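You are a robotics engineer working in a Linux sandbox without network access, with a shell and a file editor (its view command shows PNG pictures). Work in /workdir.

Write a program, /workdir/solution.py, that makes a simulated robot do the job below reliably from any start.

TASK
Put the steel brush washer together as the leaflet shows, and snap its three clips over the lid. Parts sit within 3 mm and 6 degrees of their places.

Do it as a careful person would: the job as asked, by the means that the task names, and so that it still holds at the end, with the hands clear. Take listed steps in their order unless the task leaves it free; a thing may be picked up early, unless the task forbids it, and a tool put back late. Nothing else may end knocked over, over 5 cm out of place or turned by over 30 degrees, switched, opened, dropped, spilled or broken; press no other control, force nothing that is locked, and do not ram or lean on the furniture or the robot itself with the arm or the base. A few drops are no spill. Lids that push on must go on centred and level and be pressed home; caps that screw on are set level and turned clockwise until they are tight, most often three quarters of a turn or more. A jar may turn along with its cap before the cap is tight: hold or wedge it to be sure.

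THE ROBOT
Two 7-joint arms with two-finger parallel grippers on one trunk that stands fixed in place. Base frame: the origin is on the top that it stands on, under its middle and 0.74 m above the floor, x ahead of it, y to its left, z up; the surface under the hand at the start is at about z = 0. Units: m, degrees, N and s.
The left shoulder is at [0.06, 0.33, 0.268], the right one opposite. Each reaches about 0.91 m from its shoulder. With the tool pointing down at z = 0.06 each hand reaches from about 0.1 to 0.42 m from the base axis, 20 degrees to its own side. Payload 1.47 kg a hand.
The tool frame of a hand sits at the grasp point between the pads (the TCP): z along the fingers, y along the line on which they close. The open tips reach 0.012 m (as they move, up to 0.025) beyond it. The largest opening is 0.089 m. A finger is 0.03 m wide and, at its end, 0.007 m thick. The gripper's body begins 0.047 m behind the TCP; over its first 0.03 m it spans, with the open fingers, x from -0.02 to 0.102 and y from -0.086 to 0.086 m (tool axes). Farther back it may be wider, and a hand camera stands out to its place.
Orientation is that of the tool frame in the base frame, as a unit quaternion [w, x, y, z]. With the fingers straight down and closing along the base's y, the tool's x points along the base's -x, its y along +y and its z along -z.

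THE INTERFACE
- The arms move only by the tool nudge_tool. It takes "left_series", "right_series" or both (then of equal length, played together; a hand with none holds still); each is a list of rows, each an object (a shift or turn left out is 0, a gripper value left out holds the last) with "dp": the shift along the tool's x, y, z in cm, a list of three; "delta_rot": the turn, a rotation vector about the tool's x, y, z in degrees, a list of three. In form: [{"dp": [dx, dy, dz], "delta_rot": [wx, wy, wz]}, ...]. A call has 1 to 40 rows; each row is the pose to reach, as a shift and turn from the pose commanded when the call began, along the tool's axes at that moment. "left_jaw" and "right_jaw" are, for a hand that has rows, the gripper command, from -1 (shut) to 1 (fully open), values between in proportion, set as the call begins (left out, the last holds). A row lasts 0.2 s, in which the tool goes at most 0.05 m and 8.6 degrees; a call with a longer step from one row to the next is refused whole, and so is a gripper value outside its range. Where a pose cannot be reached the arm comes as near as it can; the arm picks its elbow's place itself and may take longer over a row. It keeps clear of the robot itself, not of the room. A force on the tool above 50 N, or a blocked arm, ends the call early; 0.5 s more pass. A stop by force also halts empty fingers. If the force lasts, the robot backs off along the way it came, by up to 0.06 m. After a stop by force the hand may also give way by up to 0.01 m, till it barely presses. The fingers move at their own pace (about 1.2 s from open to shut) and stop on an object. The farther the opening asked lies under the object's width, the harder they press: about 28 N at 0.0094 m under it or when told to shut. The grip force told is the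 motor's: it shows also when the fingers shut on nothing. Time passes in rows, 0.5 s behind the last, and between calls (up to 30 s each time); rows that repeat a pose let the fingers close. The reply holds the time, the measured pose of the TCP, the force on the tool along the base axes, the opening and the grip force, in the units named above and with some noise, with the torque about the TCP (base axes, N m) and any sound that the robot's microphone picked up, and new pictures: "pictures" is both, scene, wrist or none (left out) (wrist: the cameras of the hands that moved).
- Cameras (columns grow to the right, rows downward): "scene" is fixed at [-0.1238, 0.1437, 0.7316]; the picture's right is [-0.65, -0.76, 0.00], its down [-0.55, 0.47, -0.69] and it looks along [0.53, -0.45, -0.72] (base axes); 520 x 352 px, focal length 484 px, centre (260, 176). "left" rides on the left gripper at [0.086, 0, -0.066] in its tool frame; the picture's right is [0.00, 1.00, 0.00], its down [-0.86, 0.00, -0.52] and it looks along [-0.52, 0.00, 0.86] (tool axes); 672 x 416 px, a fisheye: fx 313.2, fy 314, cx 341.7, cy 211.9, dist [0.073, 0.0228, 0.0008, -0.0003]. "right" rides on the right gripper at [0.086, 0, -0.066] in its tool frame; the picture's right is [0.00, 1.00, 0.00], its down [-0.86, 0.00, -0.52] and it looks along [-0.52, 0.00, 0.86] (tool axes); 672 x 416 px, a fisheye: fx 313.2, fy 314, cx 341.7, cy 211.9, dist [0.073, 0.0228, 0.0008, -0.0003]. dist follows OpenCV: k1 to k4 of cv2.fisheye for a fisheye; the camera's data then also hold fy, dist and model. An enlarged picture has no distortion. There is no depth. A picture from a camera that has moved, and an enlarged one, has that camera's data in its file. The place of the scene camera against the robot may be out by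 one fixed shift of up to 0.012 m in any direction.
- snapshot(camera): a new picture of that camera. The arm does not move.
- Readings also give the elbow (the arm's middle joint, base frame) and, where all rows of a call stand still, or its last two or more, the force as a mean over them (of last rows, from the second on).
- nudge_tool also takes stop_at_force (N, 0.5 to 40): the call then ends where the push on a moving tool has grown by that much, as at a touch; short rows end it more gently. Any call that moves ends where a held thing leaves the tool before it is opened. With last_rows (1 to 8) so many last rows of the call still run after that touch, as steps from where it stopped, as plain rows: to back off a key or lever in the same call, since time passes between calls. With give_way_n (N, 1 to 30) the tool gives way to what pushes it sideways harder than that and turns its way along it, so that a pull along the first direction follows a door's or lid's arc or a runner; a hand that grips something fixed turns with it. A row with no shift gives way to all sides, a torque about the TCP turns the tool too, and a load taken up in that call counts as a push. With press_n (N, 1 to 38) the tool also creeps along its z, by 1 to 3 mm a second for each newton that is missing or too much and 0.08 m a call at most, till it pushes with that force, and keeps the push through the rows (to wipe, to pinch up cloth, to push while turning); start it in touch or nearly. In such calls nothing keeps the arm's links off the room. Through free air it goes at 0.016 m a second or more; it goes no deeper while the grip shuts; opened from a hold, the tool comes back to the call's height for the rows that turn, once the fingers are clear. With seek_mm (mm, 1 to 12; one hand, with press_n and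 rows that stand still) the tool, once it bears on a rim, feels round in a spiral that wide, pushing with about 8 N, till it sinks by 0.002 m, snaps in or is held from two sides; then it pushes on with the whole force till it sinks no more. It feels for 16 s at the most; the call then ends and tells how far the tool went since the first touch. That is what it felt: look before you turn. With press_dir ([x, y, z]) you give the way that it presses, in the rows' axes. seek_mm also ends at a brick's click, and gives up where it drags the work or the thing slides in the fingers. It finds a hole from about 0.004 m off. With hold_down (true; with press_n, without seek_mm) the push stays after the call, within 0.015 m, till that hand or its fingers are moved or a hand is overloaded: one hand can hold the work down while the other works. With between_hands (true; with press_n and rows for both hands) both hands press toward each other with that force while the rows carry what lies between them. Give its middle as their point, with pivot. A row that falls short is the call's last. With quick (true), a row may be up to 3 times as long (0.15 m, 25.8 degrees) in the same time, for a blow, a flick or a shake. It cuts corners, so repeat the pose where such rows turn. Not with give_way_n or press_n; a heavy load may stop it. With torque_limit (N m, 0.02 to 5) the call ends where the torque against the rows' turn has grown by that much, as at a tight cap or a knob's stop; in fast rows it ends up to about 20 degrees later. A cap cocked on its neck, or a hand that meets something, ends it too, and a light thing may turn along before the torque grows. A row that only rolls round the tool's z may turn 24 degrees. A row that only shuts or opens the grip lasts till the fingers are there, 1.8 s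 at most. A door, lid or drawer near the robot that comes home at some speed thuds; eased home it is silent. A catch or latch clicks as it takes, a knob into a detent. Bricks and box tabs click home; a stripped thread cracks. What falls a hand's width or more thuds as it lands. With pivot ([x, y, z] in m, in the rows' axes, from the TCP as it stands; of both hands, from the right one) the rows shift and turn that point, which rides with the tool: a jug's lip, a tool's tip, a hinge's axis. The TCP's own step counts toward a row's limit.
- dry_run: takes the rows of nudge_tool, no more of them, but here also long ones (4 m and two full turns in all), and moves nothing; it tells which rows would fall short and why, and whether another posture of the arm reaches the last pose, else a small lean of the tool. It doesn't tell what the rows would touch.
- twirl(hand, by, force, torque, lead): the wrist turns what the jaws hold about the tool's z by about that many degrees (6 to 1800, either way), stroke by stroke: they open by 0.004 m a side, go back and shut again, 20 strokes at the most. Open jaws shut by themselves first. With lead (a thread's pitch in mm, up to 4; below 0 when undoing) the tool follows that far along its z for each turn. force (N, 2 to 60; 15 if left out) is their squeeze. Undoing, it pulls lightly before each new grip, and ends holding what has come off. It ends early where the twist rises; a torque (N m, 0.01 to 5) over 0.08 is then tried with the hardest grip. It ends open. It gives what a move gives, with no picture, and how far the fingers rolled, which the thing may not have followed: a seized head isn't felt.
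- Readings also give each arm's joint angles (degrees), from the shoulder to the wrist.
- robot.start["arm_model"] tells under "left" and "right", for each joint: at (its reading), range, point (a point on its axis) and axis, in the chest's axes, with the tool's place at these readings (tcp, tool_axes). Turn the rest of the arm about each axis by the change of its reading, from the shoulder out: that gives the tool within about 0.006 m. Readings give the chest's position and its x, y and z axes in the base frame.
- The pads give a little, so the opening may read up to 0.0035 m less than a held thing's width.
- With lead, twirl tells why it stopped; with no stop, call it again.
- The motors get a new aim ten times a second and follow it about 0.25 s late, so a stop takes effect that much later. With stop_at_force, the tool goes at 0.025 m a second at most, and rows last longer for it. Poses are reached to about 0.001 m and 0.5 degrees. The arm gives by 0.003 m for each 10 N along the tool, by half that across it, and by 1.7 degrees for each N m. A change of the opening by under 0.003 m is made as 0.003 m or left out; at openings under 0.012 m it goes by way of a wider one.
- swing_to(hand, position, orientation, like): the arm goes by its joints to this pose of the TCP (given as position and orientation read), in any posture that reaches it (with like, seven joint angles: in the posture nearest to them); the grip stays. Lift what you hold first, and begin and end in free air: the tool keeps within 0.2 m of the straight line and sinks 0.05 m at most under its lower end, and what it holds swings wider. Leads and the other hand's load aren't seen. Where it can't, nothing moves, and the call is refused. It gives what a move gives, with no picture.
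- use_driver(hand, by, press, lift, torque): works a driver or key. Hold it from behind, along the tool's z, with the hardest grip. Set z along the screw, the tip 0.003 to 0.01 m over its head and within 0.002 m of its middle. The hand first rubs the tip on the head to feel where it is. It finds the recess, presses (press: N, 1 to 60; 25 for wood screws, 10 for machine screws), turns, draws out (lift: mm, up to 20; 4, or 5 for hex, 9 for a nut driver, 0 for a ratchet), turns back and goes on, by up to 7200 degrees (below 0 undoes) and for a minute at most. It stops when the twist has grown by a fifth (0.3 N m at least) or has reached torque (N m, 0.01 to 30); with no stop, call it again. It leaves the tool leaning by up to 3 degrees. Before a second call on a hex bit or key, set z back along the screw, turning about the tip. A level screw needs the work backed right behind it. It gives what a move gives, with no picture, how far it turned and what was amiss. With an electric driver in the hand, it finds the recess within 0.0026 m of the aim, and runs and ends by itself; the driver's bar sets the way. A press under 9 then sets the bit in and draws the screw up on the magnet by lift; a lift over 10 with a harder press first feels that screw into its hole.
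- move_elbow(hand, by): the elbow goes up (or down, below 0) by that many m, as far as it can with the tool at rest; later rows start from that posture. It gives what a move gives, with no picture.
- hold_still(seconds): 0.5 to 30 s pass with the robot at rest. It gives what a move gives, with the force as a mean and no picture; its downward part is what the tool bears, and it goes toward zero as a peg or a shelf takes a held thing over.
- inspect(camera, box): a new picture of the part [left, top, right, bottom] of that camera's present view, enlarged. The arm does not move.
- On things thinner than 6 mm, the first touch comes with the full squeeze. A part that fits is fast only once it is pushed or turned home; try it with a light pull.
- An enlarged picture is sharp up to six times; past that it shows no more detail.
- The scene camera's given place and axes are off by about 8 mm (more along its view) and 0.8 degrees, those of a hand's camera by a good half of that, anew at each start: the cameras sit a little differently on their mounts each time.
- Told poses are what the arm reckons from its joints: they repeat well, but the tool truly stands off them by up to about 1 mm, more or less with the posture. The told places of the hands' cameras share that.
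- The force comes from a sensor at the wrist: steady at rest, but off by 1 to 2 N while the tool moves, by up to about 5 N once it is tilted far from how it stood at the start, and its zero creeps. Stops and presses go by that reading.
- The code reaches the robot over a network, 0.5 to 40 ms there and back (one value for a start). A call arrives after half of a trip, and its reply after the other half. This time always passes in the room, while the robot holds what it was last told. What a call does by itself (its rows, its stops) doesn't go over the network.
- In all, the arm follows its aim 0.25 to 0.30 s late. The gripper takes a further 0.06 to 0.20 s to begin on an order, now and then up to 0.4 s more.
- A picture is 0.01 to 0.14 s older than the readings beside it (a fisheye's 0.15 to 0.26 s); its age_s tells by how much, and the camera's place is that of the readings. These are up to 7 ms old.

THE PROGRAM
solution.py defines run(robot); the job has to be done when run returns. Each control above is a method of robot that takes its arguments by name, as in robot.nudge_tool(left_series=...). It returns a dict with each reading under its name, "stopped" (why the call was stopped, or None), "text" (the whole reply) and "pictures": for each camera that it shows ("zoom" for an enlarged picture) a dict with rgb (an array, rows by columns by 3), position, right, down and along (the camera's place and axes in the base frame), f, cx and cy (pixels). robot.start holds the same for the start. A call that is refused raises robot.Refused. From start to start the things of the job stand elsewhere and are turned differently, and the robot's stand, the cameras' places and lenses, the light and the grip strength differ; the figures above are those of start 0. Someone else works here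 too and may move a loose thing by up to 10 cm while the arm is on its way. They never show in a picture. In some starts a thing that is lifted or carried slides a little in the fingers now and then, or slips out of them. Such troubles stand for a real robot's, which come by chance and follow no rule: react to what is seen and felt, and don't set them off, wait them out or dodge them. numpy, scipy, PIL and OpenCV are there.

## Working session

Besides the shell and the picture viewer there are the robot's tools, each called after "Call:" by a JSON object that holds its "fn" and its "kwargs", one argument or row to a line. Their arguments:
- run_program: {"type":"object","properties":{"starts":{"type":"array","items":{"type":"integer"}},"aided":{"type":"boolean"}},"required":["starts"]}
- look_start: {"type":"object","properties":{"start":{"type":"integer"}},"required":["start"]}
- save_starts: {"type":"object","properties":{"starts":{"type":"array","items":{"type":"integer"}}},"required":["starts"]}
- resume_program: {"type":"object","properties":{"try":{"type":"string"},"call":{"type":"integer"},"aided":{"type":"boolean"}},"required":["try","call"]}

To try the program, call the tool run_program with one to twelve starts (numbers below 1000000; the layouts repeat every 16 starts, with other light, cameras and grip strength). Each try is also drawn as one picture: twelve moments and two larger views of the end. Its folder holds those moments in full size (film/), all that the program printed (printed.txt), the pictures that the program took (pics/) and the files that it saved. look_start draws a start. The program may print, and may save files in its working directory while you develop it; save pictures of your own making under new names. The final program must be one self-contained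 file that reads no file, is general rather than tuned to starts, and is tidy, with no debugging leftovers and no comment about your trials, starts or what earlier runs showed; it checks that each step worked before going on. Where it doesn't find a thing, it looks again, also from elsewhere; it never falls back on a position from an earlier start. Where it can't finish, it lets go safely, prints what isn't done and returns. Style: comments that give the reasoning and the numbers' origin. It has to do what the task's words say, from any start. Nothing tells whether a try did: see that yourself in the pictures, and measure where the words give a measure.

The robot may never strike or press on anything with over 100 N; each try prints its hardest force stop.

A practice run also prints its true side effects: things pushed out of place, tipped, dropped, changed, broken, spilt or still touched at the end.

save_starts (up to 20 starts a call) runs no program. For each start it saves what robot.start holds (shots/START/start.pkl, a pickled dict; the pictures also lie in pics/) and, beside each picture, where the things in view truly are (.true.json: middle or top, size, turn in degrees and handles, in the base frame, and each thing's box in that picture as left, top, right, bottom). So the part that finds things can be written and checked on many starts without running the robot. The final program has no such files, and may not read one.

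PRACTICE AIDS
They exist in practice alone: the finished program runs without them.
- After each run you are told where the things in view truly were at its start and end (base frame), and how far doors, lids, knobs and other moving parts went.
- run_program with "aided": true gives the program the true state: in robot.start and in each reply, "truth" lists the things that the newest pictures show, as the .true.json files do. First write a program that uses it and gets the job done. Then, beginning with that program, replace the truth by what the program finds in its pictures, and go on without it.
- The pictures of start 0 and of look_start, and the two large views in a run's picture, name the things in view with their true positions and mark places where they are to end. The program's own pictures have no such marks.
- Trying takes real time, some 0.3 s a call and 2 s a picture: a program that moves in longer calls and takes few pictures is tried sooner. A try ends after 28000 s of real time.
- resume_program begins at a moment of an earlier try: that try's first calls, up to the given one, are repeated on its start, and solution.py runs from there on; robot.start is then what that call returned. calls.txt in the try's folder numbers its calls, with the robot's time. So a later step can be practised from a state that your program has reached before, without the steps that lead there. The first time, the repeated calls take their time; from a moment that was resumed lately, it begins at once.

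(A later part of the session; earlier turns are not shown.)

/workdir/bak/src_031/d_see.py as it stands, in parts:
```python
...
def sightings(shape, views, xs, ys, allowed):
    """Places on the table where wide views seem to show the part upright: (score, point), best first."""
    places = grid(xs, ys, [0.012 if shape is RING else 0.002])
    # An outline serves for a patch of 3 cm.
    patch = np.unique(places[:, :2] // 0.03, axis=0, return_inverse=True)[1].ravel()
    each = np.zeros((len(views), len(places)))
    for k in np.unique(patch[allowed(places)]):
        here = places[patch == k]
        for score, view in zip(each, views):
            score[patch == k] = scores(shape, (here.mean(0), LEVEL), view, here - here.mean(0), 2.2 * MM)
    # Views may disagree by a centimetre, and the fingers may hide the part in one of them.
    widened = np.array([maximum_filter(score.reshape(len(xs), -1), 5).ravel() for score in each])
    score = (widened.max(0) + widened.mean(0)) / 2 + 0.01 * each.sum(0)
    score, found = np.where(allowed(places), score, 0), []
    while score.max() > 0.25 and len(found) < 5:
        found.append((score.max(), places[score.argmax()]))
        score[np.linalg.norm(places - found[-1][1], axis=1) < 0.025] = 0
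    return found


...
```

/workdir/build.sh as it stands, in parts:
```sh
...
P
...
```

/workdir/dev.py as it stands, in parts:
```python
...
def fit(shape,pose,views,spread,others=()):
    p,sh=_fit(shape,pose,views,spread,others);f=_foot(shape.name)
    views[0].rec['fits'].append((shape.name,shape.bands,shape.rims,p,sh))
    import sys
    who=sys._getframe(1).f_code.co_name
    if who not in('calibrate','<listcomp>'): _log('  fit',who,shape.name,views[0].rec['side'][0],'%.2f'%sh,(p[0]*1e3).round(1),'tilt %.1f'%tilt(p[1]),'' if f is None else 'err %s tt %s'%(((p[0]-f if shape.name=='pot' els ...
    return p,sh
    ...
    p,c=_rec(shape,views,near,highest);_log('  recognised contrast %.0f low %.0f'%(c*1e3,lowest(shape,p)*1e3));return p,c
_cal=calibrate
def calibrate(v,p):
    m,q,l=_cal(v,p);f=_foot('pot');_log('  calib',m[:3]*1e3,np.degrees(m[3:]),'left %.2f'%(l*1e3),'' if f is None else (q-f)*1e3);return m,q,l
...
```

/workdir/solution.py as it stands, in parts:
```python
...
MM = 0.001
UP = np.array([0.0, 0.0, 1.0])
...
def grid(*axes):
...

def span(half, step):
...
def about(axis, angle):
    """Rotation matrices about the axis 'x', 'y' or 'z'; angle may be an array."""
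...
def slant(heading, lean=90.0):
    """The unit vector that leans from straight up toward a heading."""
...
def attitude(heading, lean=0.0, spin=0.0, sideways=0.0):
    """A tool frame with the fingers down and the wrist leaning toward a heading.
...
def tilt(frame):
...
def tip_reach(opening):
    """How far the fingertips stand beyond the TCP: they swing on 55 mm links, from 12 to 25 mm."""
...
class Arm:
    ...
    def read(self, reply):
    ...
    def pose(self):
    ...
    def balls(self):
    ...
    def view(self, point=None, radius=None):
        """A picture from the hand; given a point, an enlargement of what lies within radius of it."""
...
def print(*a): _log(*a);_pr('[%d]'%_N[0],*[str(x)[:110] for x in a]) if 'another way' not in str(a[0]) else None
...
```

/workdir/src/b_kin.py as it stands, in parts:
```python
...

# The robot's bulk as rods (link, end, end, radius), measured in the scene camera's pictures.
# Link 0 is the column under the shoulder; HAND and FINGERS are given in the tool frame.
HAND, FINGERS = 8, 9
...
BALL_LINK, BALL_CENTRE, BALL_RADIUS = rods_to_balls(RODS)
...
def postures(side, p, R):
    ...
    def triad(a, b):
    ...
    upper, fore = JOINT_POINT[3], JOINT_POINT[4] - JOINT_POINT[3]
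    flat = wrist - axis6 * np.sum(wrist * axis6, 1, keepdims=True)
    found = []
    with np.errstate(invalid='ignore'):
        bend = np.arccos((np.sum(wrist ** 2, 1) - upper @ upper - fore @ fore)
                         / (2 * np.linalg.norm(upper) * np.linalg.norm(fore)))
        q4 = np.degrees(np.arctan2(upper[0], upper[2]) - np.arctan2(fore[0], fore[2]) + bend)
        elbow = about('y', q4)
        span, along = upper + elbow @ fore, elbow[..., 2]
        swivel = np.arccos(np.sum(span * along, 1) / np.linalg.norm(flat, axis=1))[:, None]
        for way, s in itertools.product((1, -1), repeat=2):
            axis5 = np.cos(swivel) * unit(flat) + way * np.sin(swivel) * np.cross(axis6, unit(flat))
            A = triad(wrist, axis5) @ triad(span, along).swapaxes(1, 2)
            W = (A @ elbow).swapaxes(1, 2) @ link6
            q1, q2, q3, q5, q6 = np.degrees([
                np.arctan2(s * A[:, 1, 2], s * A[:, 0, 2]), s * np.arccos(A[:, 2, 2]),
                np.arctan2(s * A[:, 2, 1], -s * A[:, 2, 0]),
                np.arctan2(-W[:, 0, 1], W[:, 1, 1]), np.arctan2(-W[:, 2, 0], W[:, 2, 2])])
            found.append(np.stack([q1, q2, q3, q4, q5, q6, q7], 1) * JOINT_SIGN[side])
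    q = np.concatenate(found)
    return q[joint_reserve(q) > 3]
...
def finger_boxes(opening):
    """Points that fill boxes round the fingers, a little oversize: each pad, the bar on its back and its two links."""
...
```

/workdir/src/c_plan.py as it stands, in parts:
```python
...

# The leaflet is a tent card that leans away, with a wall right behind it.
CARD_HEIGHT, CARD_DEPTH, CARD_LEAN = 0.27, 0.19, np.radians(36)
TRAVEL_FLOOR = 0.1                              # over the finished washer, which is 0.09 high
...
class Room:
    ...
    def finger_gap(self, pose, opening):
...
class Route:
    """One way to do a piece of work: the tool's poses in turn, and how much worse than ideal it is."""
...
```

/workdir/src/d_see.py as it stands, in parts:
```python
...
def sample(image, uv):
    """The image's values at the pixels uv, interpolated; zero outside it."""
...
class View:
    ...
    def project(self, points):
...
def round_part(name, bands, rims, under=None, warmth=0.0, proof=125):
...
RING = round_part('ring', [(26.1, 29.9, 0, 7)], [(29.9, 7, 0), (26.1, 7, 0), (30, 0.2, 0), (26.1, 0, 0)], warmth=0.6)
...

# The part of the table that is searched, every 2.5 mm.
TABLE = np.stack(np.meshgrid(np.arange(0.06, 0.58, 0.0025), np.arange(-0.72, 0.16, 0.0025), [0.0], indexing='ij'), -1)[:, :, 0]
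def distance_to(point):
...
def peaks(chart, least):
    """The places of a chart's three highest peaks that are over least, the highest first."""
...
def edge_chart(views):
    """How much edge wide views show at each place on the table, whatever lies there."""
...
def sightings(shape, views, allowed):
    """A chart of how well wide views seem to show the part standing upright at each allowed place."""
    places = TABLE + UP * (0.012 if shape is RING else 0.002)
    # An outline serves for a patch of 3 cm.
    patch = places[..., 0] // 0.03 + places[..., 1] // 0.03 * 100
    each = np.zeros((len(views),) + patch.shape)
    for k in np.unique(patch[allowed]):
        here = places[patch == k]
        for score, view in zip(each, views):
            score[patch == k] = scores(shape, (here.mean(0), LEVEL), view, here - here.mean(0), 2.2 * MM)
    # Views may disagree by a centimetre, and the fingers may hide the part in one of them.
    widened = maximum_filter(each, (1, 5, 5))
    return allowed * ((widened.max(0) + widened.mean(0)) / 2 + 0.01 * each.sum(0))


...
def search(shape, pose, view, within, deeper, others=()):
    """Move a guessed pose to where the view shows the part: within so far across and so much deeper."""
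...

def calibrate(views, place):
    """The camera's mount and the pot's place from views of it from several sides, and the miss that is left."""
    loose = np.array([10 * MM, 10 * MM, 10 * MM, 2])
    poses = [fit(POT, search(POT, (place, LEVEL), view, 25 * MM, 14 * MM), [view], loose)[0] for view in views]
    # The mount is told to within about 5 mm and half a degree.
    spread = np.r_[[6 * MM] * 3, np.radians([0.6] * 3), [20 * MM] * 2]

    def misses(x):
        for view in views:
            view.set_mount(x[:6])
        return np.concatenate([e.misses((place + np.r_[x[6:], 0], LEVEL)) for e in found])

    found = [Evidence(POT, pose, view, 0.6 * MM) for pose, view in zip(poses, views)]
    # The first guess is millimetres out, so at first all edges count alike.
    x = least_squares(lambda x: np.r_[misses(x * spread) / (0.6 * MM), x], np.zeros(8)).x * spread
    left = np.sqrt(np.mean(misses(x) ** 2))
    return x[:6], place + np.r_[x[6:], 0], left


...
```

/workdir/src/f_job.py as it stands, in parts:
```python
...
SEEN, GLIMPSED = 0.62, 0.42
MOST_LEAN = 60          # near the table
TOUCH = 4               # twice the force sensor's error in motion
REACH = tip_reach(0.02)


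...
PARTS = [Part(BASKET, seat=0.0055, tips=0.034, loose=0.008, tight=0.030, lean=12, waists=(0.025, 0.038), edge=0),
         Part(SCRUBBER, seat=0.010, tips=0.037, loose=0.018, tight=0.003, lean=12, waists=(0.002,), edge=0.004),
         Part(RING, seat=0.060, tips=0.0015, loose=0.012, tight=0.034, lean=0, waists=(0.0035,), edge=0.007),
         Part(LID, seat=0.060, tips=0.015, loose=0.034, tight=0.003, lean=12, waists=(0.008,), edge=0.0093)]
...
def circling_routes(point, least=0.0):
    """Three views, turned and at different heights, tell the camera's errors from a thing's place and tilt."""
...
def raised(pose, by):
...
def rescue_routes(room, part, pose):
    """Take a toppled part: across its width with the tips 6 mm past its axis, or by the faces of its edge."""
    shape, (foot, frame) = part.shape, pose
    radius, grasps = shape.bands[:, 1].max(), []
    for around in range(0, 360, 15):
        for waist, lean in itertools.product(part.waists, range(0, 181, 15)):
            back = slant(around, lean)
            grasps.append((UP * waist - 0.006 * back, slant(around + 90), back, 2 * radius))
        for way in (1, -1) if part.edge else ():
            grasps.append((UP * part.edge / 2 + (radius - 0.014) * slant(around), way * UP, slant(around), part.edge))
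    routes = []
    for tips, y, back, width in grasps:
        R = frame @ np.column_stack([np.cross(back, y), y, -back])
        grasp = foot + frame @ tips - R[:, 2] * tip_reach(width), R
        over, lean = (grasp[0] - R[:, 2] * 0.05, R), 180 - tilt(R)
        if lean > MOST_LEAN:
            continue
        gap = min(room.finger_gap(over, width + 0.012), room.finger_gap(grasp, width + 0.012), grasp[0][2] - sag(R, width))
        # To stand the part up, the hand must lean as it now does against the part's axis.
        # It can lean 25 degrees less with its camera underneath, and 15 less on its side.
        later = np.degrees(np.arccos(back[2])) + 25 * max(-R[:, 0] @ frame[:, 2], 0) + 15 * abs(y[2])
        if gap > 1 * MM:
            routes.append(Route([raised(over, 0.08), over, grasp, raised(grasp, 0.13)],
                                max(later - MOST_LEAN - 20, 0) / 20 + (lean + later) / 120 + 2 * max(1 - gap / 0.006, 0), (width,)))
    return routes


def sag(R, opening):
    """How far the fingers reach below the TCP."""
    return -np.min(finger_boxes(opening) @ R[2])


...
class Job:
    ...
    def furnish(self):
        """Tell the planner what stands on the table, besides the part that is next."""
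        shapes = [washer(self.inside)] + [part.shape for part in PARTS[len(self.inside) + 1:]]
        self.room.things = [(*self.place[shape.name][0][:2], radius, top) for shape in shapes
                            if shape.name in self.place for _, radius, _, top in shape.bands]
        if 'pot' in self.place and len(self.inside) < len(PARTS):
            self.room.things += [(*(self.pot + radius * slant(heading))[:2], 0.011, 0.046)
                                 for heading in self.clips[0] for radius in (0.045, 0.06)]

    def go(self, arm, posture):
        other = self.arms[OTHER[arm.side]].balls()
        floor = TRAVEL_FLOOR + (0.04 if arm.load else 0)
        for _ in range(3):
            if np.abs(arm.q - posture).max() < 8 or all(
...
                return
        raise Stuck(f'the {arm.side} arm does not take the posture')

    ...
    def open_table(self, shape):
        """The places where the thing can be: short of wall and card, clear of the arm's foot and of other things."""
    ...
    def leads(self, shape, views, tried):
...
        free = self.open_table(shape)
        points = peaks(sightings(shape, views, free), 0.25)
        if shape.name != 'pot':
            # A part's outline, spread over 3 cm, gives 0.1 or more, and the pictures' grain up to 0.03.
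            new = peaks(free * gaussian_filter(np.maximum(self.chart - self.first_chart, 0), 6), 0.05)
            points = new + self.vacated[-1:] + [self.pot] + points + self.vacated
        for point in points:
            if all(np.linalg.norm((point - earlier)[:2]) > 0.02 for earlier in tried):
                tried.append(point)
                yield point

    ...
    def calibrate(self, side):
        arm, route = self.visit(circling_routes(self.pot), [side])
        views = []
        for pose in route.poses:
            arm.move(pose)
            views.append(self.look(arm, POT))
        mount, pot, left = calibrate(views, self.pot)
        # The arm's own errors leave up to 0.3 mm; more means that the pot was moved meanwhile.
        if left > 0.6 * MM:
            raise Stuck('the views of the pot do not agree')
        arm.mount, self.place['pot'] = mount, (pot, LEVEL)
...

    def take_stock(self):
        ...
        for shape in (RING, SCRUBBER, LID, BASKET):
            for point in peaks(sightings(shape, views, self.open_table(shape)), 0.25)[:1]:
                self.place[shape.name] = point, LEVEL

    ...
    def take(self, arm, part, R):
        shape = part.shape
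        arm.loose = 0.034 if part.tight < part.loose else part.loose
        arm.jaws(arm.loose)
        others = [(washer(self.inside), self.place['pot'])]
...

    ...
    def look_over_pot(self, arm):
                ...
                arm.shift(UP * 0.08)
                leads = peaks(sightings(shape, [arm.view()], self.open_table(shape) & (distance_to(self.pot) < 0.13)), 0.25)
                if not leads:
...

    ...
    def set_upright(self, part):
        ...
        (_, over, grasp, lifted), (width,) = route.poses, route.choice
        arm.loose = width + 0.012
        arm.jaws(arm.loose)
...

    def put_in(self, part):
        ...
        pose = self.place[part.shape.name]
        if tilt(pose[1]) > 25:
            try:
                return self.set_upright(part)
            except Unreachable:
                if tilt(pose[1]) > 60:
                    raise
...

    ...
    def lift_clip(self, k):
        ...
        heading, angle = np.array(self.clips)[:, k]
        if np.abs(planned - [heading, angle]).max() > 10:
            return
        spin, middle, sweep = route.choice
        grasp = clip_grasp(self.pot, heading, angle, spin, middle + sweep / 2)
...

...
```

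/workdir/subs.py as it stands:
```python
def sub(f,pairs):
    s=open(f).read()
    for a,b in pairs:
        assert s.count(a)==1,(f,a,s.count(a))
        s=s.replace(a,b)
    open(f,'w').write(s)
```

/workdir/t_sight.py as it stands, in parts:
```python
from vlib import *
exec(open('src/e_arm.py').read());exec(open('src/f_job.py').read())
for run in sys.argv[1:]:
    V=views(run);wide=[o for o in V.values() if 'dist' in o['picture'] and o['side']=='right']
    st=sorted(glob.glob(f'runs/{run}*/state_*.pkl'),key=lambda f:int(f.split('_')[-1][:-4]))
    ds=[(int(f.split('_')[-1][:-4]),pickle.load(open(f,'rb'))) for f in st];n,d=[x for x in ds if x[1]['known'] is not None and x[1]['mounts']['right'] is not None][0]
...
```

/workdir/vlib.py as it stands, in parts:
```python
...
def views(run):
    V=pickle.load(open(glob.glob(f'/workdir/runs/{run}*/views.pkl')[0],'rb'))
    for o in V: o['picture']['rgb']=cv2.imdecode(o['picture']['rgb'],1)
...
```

```bash
cd /workdir && sed -i "s#glob.glob(f'/workdir/runs/{run}\*/views.pkl')\[0\]#sorted(glob.glob(f'/workdir/runs/{run}*/views.pkl'))[0]#" vlib.py && sed -i "s#runs/{run}\*/state#runs/{run}/state#" t_sight.py; export OMP_NUM_THREADS=1 OPENBLAS_NUM_THREADS=1; (python t_sight.py 034_start1 034_start6 034_start9 034_start11 034_start13 034_start14 036_start7 > /tmp/c1.txt 2>&1 &) ; python t_sight.py 035_start2 035_start15 035_start10 035_start12 035_start29 035_start19 036_start4 > /tmp/c2.txt 2>&1; sleep 15; cat /tmp/c1.txt /tmp/c2.txt
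```

```text
034_start1 r 0.81/0.02 (15) pen 0.68/-0.01 | s 0.62/0.10 (-525) pen 0.52/-0.01 | l 0.67/0.36 (152) pen 0.57/0.22 | b 0.55/0.50 (-188) pen 0.44/0.39
034_start6 r 0.87/0.08 (112) pen 0.73/-0.01 | s 0.71/0.01 (152) pen 0.62/-0.01 | l 0.91/0.54 (122) pen 0.80/0.39 | b 0.68/0.57 (132) pen 0.58/0.41
034_start9 r 0.83/0.03 (102) pen 0.70/-0.02 | s 0.66/0.01 (145) pen 0.54/-0.02 | l 0.83/0.54 (-58) pen 0.74/0.40 | b 0.74/0.52 (130) pen 0.63/0.38
034_start11 r 0.84/0.04 (15) pen 0.71/-0.01 | s 0.64/0.05 (-518) pen 0.56/-0.01 | l 0.96/0.56 (-38) pen 0.85/0.37 | b 0.52/0.47 (130) pen 0.39/0.33
034_start13 r 0.81/0.05 (112) pen 0.69/-0.02 | s 0.62/0.01 (152) pen 0.52/-0.02 | l 0.88/0.50 (-78) pen 0.79/0.37 | b 0.72/0.52 (132) pen 0.61/0.39
034_start14 r 0.86/0.05 (105) pen 0.71/-0.01 | s 0.68/0.01 (122) pen 0.57/-0.01 | l 0.93/0.51 (122) pen 0.81/0.37 | b 0.81/0.56 (130) pen 0.67/0.41
036_start7 r 0.88/0.02 (-438) pen 0.75/-0.01 | s 0.70/0.07 (-540) pen 0.63/0.02 | l 0.92/0.53 (135) pen 0.82/0.37 | b 0.54/0.54 (152) pen 0.42/0.39
035_start2 r 0.86/0.01 (110) pen 0.73/-0.02 | s 0.71/0.03 (152) pen 0.63/-0.02 | l 0.82/0.53 (125) pen 0.71/0.40 | b 0.60/0.56 (132) pen 0.50/0.42
035_start15 r 0.81/0.01 (65) pen 0.69/-0.02 | s 0.73/0.04 (122) pen 0.66/-0.02 | l 0.91/0.52 (-53) pen 0.81/0.39 | b 0.67/0.43 (152) pen 0.57/0.30
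035_start10 r 0.76/0.05 (15) pen 0.65/-0.01 | s 0.54/0.02 (115) pen 0.48/-0.01 | l 0.69/0.53 (-33) pen 0.62/0.36 | b 0.70/0.41 (120) pen 0.59/0.28
035_start12 r 0.85/0.03 (10) pen 0.72/-0.01 | s 0.74/0.02 (122) pen 0.63/-0.01 | l 0.87/0.43 (-190) pen 0.78/0.30 | b 0.50/0.44 (125) pen 0.38/0.30
035_start29 r 0.81/0.03 (102) pen 0.68/-0.01 | s 0.70/0.01 (-238) pen 0.59/-0.01 | l 0.92/0.50 (-83) pen 0.82/0.35 | b 0.75/0.56 (130) pen 0.63/0.41
035_start19 r 0.83/0.02 (-33) pen 0.70/-0.01 | s 0.77/0.03 (65) pen 0.69/-0.01 | l 0.57/0.52 (117) pen 0.46/0.38 | b 0.69/0.48 (127) pen 0.58/0.33
036_start4 r 0.88/0.06 (107) pen 0.74/-0.01 | s 0.78/0.01 (152) pen 0.65/-0.01 | l 0.80/0.56 (-75) pen 0.67/0.42 | b 0.71/0.57 (132) pen 0.58/0.42
```

```bash
cd /workdir && cat > /tmp/e8.py <<'E'
from subs import sub
sub('src/d_see.py',[("""    \"\"\"A chart of how well wide views seem to show the part standing upright at each allowed place.\"\"\"""",
"""    \"\"\"The allowed places where wide views seem to show the thing standing upright, the likeliest first.\"\"\""""),
("""    return allowed * ((widened.max(0) + widened.mean(0)) / 2 + 0.01 * each.sum(0))
""","""    score = (widened.max(0) + widened.mean(0)) / 2 + 0.01 * each.sum(0)
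    # Among many edges, as on a printed page, any outline finds some support.
    return peaks(allowed * (score - 0.5 * gaussian_filter(edge_chart(views), 20)), 0.12)
""")])
sub('src/f_job.py',[("points = peaks(sightings(shape, views, free), 0.25)","points = sightings(shape, views, free)"),
("peaks(sightings(shape, views, self.open_table(shape)), 0.25)[:1]","sightings(shape, views, self.open_table(shape))[:1]"),
("leads = peaks(sightings(shape, [arm.view()], self.open_table(shape) & (distance_to(self.pot) < 0.13)), 0.25)","leads = sightings(shape, [arm.view()], self.open_table(shape) & (distance_to(self.pot) < 0.13))")])
E
python /tmp/e8.py; ./build.sh; awk 'length>120{print FILENAME":"FNR": "$0}' src/*.py; python -m pyflakes solution.py; python - <<'E'
import re,collections
s=open('/workdir/solution.py').read()
for n in set(re.findall(r'def (\w+)',s))|set(re.findall(r'^([A-Z_]+)\b',s,re.M)):
    if len(re.findall(r'\b'+n+r'\b',s))<2: print('unused',n)
E
```

```text
1811 solution.py
src/b_kin.py:142:     return np.array([grid(*(np.linspace(*ends, 3) for ends in box)) * [1, hand, 1] for box in boxes for hand in (1, -1)])
src/d_see.py:187: BASKET = round_part('basket', [(0, 26.3, 0, 1.5), (24.7, 26.3, 0, 49.3)], [(26.3, 49.3, 0), (24.7, 49.3, 0), (26.4, 0, 0)])
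src/d_see.py:192:                  [(32.9, 9.3, 0), (11, 25.9, 4.1), (11, 18, -1.3)], [(32.9, 7, 0), (23.5, 0, 0), (11, 25.9, 4.1)], proof=95)
src/d_see.py:217: TABLE = np.stack(np.meshgrid(np.arange(0.06, 0.58, 0.0025), np.arange(-0.72, 0.16, 0.0025), [0.0], indexing='ij'), -1)[:, :, 0]
src/d_see.py:232:     return np.max([sample(np.linalg.norm(view.levelled, axis=-1), view.project(TABLE + UP * 0.015)) for view in views], 0)
src/f_job.py:62:     return [Route([(np.r_[point[:2], max(height, least)] - back * slant(heading + turn) + aside * slant(heading + turn + 90),
src/f_job.py:121:         gap = min(room.finger_gap(over, width + 0.012), room.finger_gap(grasp, width + 0.012), grasp[0][2] - sag(R, width))
src/f_job.py:127:                                 max(later - MOST_LEAN - 20, 0) / 20 + (lean + later) / 120 + 2 * max(1 - gap / 0.006, 0), (width,)))
src/f_job.py:145:         # Let go at under 20 degrees, every part settles upright. Else it takes the better chance, and maybe a second turn.
src/f_job.py:146:         routes.append(Route([raised(down, 0.13), down, back, raised(back, 0.09)], max(tilt(held[1]) - 20, 0) / 20 + lean / 120))
src/f_job.py:157:     return corner + outward * slant(heading, lean + 90) + (REACH - 0.008) * slant(heading, lean), attitude(heading, lean, spin)
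src/f_job.py:316:         """Where to look closely: where something new lies, where parts were, on the pot, and where it seems to stand."""
src/f_job.py:548:         guesses = [seated] + [search(shape, seated, view, within, deeper, others) for within, deeper in ((0, 0), (4 * MM, 6 * MM))]
src/f_job.py:658:                     apart = np.linalg.norm(backers[:, k, :, None] - balls[k], axis=-1) - BALL_RADIUS[:, None] - BALL_RADIUS
unused run
python3.13: No module named pyflakes
```

```bash
cd /workdir && cat > /tmp/e9.py <<'E'
from subs import sub
sub('src/b_kin.py',[("""    return np.array([grid(*(np.linspace(*ends, 3) for ends in box)) * [1, hand, 1] for box in boxes for hand in (1, -1)])""",
"""    points = np.array([grid(*(np.linspace(*ends, 3) for ends in box)) for box in boxes])
    return np.concatenate([points, points * [1, -1, 1]])


def sag(R, opening):
    \"\"\"How far the fingers reach below the TCP.\"\"\"
    return -np.min(finger_boxes(opening) @ R[2])"""),
("span, along = upper + elbow @ fore, elbow[..., 2]","to_wrist, along = upper + elbow @ fore, elbow[..., 2]"),
("np.sum(span * along, 1)","np.sum(to_wrist * along, 1)"),("triad(span, along)","triad(to_wrist, along)"),
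("# The robot's bulk as rods (link, end, end, radius), measured in the scene camera's pictures.\n",
 "# The robot's bulk as rods (link, end, end, radius), measured in the scene camera's pictures and rounded up.\n"),
])
sub('src/c_plan.py',[("# The leaflet is a tent card that leans away, with a wall right behind it.\n","# The leaflet is a tent card that leans away, with a wall right behind it; sizes from the scene camera's pictures.\n")])
sub('src/d_see.py',[("""BASKET = round_part('basket', [(0, 26.3, 0, 1.5), (24.7, 26.3, 0, 49.3)], [(26.3, 49.3, 0), (24.7, 49.3, 0), (26.4, 0, 0)])""",
"""BASKET = round_part('basket', [(0, 26.3, 0, 1.5), (24.7, 26.3, 0, 49.3)],
                    [(26.3, 49.3, 0), (24.7, 49.3, 0), (26.4, 0, 0)])"""),
("""(11, 18, -1.3)], [(32.9, 7, 0), (23.5, 0, 0), (11, 25.9, 4.1)], proof=95)""","""(11, 18, -1.3)],
                 [(32.9, 7, 0), (23.5, 0, 0), (11, 25.9, 4.1)], proof=95)"""),
("""TABLE = np.stack(np.meshgrid(np.arange(0.06, 0.58, 0.0025), np.arange(-0.72, 0.16, 0.0025), [0.0], indexing='ij'), -1)[:, :, 0]""",
"""TABLE = grid(0.32 + span(0.26, 0.0025), -0.28 + span(0.44, 0.0025), [0.0]).reshape(209, -1, 3)"""),
("# The part of the table that is searched, every 2.5 mm.","# The table from the arms' columns to the cards and as far aside as the right arm sees, every 2.5 mm (209 rows)."),
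("""    return np.max([sample(np.linalg.norm(view.levelled, axis=-1), view.project(TABLE + UP * 0.015)) for view in views], 0)""",
"""    places = TABLE + UP * 0.015                 # at about half the height of the parts
    return np.max([sample(np.linalg.norm(view.levelled, axis=-1), view.project(places)) for view in views], 0)"""),
("def calibrate(views, place):","def fit_mount(views, place):"),
("""    places = TABLE + UP * (0.012 if shape is RING else 0.002)
""","""    places = TABLE + UP * (0.012 if shape is RING else 0.002)      # the ring lies on a stand
"""),
])
sub('src/f_job.py',[("""    return [Route([(np.r_[point[:2], max(height, least)] - back * slant(heading + turn) + aside * slant(heading + turn + 90),
                    attitude(heading + turn, lean)) for turn, height, back, aside in stops], abs(lean) / 20)
""","""    return [Route([(np.r_[point[:2], max(height, least)] + about('z', heading + turn) @ [-back, aside, 0],
                    attitude(heading + turn, lean)) for turn, height, back, aside in stops], abs(lean) / 20)
"""),
("""        gap = min(room.finger_gap(over, width + 0.012), room.finger_gap(grasp, width + 0.012), grasp[0][2] - sag(R, width))
""","""        gap = min(*(room.finger_gap(stop, width + PLAY) for stop in (over, grasp)), grasp[0][2] - sag(R, width))
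"""),
("""        if gap > 1 * MM:
            routes.append(Route([raised(over, 0.08), over, grasp, raised(grasp, 0.13)],
                                max(later - MOST_LEAN - 20, 0) / 20 + (lean + later) / 120 + 2 * max(1 - gap / 0.006, 0), (width,)))
    return routes


def sag(R, opening):
    \"\"\"How far the fingers reach below the TCP.\"\"\"
    return -np.min(finger_boxes(opening) @ R[2])
""","""        cost = max(later - MOST_LEAN - SETTLES, 0) / 20 + (lean + later) / 120 + 2 * max(1 - gap / 0.006, 0)
        if gap > 1 * MM:
            routes.append(Route([raised(over, 0.08), over, grasp, raised(grasp, 0.13)], cost, (width,)))
    return routes
"""),
("""        # Let go at under 20 degrees, every part settles upright. Else it takes the better chance, and maybe a second turn.
        routes.append(Route([raised(down, 0.13), down, back, raised(back, 0.09)], max(tilt(held[1]) - 20, 0) / 20 + lean / 120))
""","""        # If it cannot come so near upright that it is sure to settle, it may need a second turn.
        cost = max(tilt(held[1]) - SETTLES, 0) / 20 + lean / 120
        routes.append(Route([raised(down, 0.13), down, back, raised(back, 0.09)], cost))
"""),
("MOST_LEAN = 60          # near the table\n","""MOST_LEAN = 60          # beyond this the hand's body would meet the table
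SETTLES = 20            # a tilt well short of that at which any part topples, which is about 50 for the basket
PLAY = 0.012            # how much wider than a toppled part the jaws open
"""),
("arm.loose = width + 0.012","arm.loose = width + PLAY"),
("""    return corner + outward * slant(heading, lean + 90) + (REACH - 0.008) * slant(heading, lean), attitude(heading, lean, spin)
""","""    point = corner + outward * slant(heading, lean + 90) + (REACH - 0.008) * slant(heading, lean)
    return point, attitude(heading, lean, spin)
"""),
("""\"\"\"Where to look closely: where something new lies, where parts were, on the pot, and where it seems to stand.\"\"\"""",
"""\"\"\"Where to look closely: where something new lies, where parts were, on the pot, and at sightings.\"\"\""""),
("""        guesses = [seated] + [search(shape, seated, view, within, deeper, others) for within, deeper in ((0, 0), (4 * MM, 6 * MM))]
""","""        guesses = [seated] + [search(shape, seated, view, *leeway, others) for leeway in ((0, 0), (4 * MM, 6 * MM))]
"""),
("""                    apart = np.linalg.norm(backers[:, k, :, None] - balls[k], axis=-1) - BALL_RADIUS[:, None] - BALL_RADIUS
                    gap = apart.min((1, 2)) - berth
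""","""                    apart = np.linalg.norm(backers[:, k, :, None] - balls[k], axis=-1)
                    gap = (apart - BALL_RADIUS[:, None] - BALL_RADIUS).min((1, 2)) - berth
"""),
("mount, pot, left = calibrate(views, self.pot)","mount, pot, left = fit_mount(views, self.pot)"),
("""        arm.loose = 0.034 if part.tight < part.loose else part.loose
""","""        # Fingers that close on a knob come down with 6 mm or more to spare on each side.
        arm.loose = 0.034 if part.tight < part.loose else part.loose
"""),
("REACH = tip_reach(0.02)\n","REACH = tip_reach(0.02)  # of the fingertips, at the openings that the job needs\n"),
("""        floor = TRAVEL_FLOOR + (0.04 if arm.load else 0)
""","""        floor = TRAVEL_FLOOR + (0.04 if arm.load else 0)       # a held part hangs below the fingers
"""),
("""        if 'pot' in self.place and len(self.inside) < len(PARTS):
            self.room.things +=""","""        if 'pot' in self.place and len(self.inside) < len(PARTS):
            # Until their turn comes, the open clips are in the way too.
            self.room.things +="""),
("""        if tilt(pose[1]) > 25:
            try:
                return self.set_upright(part)
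            except Unreachable:
                if tilt(pose[1]) > 60:""","""        # A part that only leans, as on a tray's edge, is taken as usual by a hand that leans with it.
        if tilt(pose[1]) > 25:
            try:
                return self.set_upright(part)
            except Unreachable:
                if tilt(pose[1]) > MOST_LEAN:"""),
("""        if np.abs(planned - [heading, angle]).max() > 10:
            return
""","""        if np.abs(planned - [heading, angle]).max() > 10:
            return                              # the next step plans anew from this look
"""),
])
sub('dev.py',[("_cal=calibrate\ndef calibrate(v,p):","_cal=fit_mount\ndef fit_mount(v,p):"),("who not in('calibrate','<listcomp>')","who not in('fit_mount','<listcomp>')")])
E
python /tmp/e9.py; ./build.sh; awk 'length>120{print FILENAME":"FNR": "$0}' src/*.py; python -c "
exec(open('solution.py').read());print(TABLE.shape,TABLE[0,0],TABLE[-1,-1],TABLE[1,0],TABLE[0,1],finger_boxes(.02).shape)
print(circling_routes(np.array([.3,-.1,0]))[4].poses[1][0], np.r_[.3,-.1,.2]-.03*slant(90)+.03*slant(180))"; sed -n '205,420p' src/f_job.py
```

```text
1822 solution.py
(209, 353, 3) [ 0.06 -0.72  0.  ] [0.58 0.16 0.  ] [ 0.0625 -0.72    0.    ] [ 0.06   -0.7175  0.    ] (8, 27, 3)
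[ 0.27 -0.13  0.2 ] [ 0.27 -0.13  0.2 ]

OTHER = {'left': 'right', 'right': 'left'}
# Pairs of camera places from which the right hand sees all the table in reach.
SURVEYS = np.array([[(0.29, -0.39, 0.39), (0.29, -0.15, 0.39)],
                    [(0.34, -0.33, 0.42), (0.33, -0.06, 0.42)],
                    [(0.33, -0.40, 0.33), (0.26, -0.08, 0.35)]])
NEARLY_SHUT, CATCH, SHUT = 14, 7, 3     # a clip's angles; it meets its catch at 7 degrees
MOST_PUSH = 44                          # a catch takes up to 35 N, and the robot stops at 50 N


class Job:
    def __init__(self, robot):
        self.robot = robot
        self.arms = {side: Arm(robot, side) for side in SIDES}
        # Until they are seen, wall and card are taken to be as near as they can be to the arm and the work.
        self.room = Room(-0.49, np.array([0.45, 0.0]))
        self.place = {}             # where each thing was last seen, by name
        self.inside = []            # the parts that are in the pot
        self.clips = np.arange(3) * 120.0, np.full(3, float(CLIP_OPEN))
        self.pressed = np.zeros(3, bool)    # the clips that have clicked, or borne the full push
        self.chart = None           # the edges on the table at the last survey
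        self.first_chart = None     # and at the first
        self.vacated = []           # the places from which parts were taken
        self.begun = {}             # the first posture of the plan that each arm is following
        self.rng = np.random.default_rng(0)

    @property
    def pot(self):
        return self.place['pot'][0] * [1, 1, 0]

    # -------------------------------------------------------------- getting about

    def furnish(self):
        """Tell the planner what stands on the table, besides the part that is next."""
        shapes = [washer(self.inside)] + [part.shape for part in PARTS[len(self.inside) + 1:]]
        self.room.things = [(*self.place[shape.name][0][:2], radius, top) for shape in shapes
                            if shape.name in self.place for _, radius, _, top in shape.bands]
        if 'pot' in self.place and len(self.inside) < len(PARTS):
            # Until their turn comes, the open clips are in the way too.
            self.room.things += [(*(self.pot + radius * slant(heading))[:2], 0.011, 0.046)
                                 for heading in self.clips[0] for radius in (0.045, 0.06)]

    def go(self, arm, posture):
        other = self.arms[OTHER[arm.side]].balls()
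        floor = TRAVEL_FLOOR + (0.04 if arm.load else 0)       # a held part hangs below the fingers
        for _ in range(3):
            if np.abs(arm.q - posture).max() < 8 or all(
                    arm.swing(q) for q in swing_path(self.room, arm.side, arm.q, posture, other, floor, self.rng)):
                return
        raise Stuck(f'the {arm.side} arm does not take the posture')

    def park(self, side):
        if np.abs(self.arms[side].q - REST[side]).max() > 15:
            self.go(self.arms[side], REST[side])

    def begin(self, plan):
        """Bring the arm to the start of a plan, and tell if the robot can follow the rest."""
        arm, self.begun[plan.side] = self.arms[plan.side], plan.joints[0]
        self.go(arm, plan.joints[0])
        arm.move(plan.route.poses[0])
        return len(plan.route.poses) == 1 or arm.can_follow(plan.route.poses[1:])

    def shun(self):
        """Make later plans differ from those that were under way."""
        self.room.shunned += self.begun.items()
        self.begun = {}

    def visit(self, routes, sides=SIDES):
        """Begin the best of the routes, which may depend on the side; gives the arm and the route."""
        self.furnish()
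        self.begun, found = {}, []
        for side in sides:
            offered = routes(side) if callable(routes) else routes
            feasible = plans(self.room, side, offered, self.arms[side].q, resting(OTHER[side]))
            best = {id(plan.route): plan for plan in feasible[::-1]}
            found += sorted(best.values(), key=lambda plan: plan.cost)[:4]
        for plan in sorted(found, key=lambda plan: plan.cost):
            try:
                self.park(OTHER[plan.side])
                if self.begin(plan):
                    return self.arms[plan.side], plan.route
            except Stuck as trouble:
                print(f'Trying another way: {trouble}')
            self.shun()
        raise Unreachable('no arm can get there')

    # -------------------------------------------------------------- finding things

    def survey(self, cameras):
        views = [self.visit(survey_routes(camera), ['right'])[0].view() for camera in cameras]
        # An edge worth the name steps by 15 grey levels; the table's own grain gives 3 to 8.
        (_, wall, _), step = straight_edge(views[:1], grid([0.27], np.arange(-0.9, -0.42, 0.002), [-1, 0, 1]), 0.2)
        if step > 15:
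            self.room.wall = wall
        lines = grid(np.arange(0.42, 0.6, 0.002), np.arange(-0.5, -0.1, 0.05), np.arange(82, 99))
        (x, y, heading), step = straight_edge(views, lines, 0.2)
        if step > 15:
            slope = 1 / np.tan(np.radians(heading))
            self.room.card = np.array([x - slope * y, slope])
        self.chart = edge_chart(views)
        return views

    def open_table(self, shape):
        """The places where the thing can be: short of wall and card, clear of the arm's foot and of other things."""
        x, y, _ = np.moveaxis(TABLE, -1, 0)
        free = (y > self.room.wall) & (x < self.room.card[0] + self.room.card[1] * y - 0.01)
        for name, pose in self.place.items():
            free &= (name == shape.name) | (distance_to(pose[0]) > 0.045)
        return free & (distance_to(SHOULDER['right']) > 0.09)

    def leads(self, shape, views, tried):
        """Where to look closely: where something new lies, where parts were, on the pot, and at sightings."""
        free = self.open_table(shape)
        points = sightings(shape, views, free)
        if shape.name != 'pot':
            # A part's outline, spread over 3 cm, gives 0.1 or more, and the pictures' grain up to 0.03.
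            new = peaks(free * gaussian_filter(np.maximum(self.chart - self.first_chart, 0), 6), 0.05)
            points = new + self.vacated[-1:] + [self.pot] + points + self.vacated
        for point in points:
            if all(np.linalg.norm((point - earlier)[:2]) > 0.02 for earlier in tried):
                tried.append(point)
                yield point

    def examine(self, shape, point):
        """The pose of the thing near a point, and the length of outline that speaks for it."""
        if shape.name == 'pot':
            self.look_at_clips(self.visit(look_routes(point))[0], point)
            return self.place['pot'], np.inf
        # Within 9 cm of the pot's axis a part may lie on its rim or clips, elsewhere only on a tray.
        highest = 0.075 if np.linalg.norm((point - self.pot)[:2]) < 0.09 else 0.022
        # The fingertips must pass over the basket, even if that stands so high.
        arm, route = self.visit(circling_routes(point, highest + 0.095))
        views = []
        for pose in route.poses:
            arm.move(pose)
            views.append(arm.view(np.r_[point[:2], highest * 0.7], 0.085))
            views[-1].pass_over(washer(self.inside), self.place['pot'])
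        return recognise(shape, views, point, highest)

    def search_table(self, shape):
        """Survey the table, from elsewhere if need be, and make sure with close looks; tells if the thing was found."""
        tried = []
        for cameras in SURVEYS:
            pose, evidence = None, shape.proof
            for point in self.leads(shape, self.survey(cameras), tried):
                try:
                    pose, evidence = max((pose, evidence), self.examine(shape, point), key=lambda pair: pair[1])
                except Stuck as trouble:
                    print(f'Looking elsewhere: {trouble}')
                if evidence > 1.3 * shape.proof:
                    break
            if pose:
                self.place[shape.name] = pose
                return True
        return False

    def locate(self, shape):
        """Find a lost thing. The part that is next may have fallen into the pot, or onto it so that it hides it."""
        if shape.name == 'pot' and self.search_table(shape):
            return
        if self.first_chart is not None and len(self.inside) < len(PARTS):
            part = PARTS[len(self.inside)]
            try:
                if self.look_in_pot(self.visit(look_routes(self.pot))[0]):
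                    return
            except Lost:
                if shape.name != 'pot':
                    raise
            self.place.pop(part.shape.name, None)
            if self.search_table(part.shape):
                return self.tick_off(part)
        raise Stuck(f'the {shape.name} is nowhere to be seen')

    def look(self, arm, shape, view=None, others=(), least=SEEN, near=None):
        """Measure a thing on the table near a point, or else near its last place; gives the view."""
        guess = self.place[shape.name] if near is None else (near, LEVEL)
        # The pot stands level on the table. A part may lie on a tray, or lean on its edge.
        firm = shape.name == 'pot' and arm.mount is not None
        guess = (guess[0] * [1, 1, 0], LEVEL) if firm else guess
        view = view or arm.view(guess[0] + UP * shape.rims[0, 1] * 0.7, 0.09 if shape.name == 'pot' else 0.06)
        guess = search(shape, guess, view, 15 * MM, 2 * MM if firm else 14 * MM, others)
        pose, share = fit(shape, guess, [view], [10 * MM, 10 * MM, 1 * MM if firm else 10 * MM, 2], others)
        if share < least:
            raise Lost(shape)
        if firm:
            # What seems a tilt is the lid's or the camera's. It is the rim's place that matters.
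            pose = pose[0] + (pose[1][:, 2] - UP) * shape.rims[0, 1], LEVEL
        self.place[shape.name] = pose
        return view

    def look_at_clips(self, arm, near=None):
        shape = washer(self.inside)
        view = self.look(arm, shape, near=near)
        axis, (headings, angles) = read_clips(view, shape, self.place['pot'][0], self.clips)
        # A picture alone is too weak a proof that a clip is over its catch.
        self.clips = headings, np.where(self.pressed, angles, np.maximum(angles, CATCH))
        self.place['pot'] = axis, LEVEL

    def calibrate(self, side):
        arm, route = self.visit(circling_routes(self.pot), [side])
        views = []
        for pose in route.poses:
            arm.move(pose)
            views.append(self.look(arm, POT))
        mount, pot, left = fit_mount(views, self.pot)
        # The arm's own errors leave up to 0.3 mm; more means that the pot was moved meanwhile.
        if left > 0.6 * MM:
            raise Stuck('the views of the pot do not agree')
        arm.mount, self.place['pot'] = mount, (pot, LEVEL)
        self.clips = read_clips(views[0], POT, pot, self.clips)[1]

    def take_stock(self):
        views = self.survey(SURVEYS[0])
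        # Later on, an edge may seem to lie 5 mm off.
        self.first_chart = maximum_filter(self.chart, 5)
        # The plainest things first, so that they are not taken for the grey basket.
```

```bash
cd /workdir && ./build.sh && wc -l solution.py && python -c "import ast;ast.parse(open('solution.py').read())"
```

```text
1822 solution.py
1822 solution.py
```

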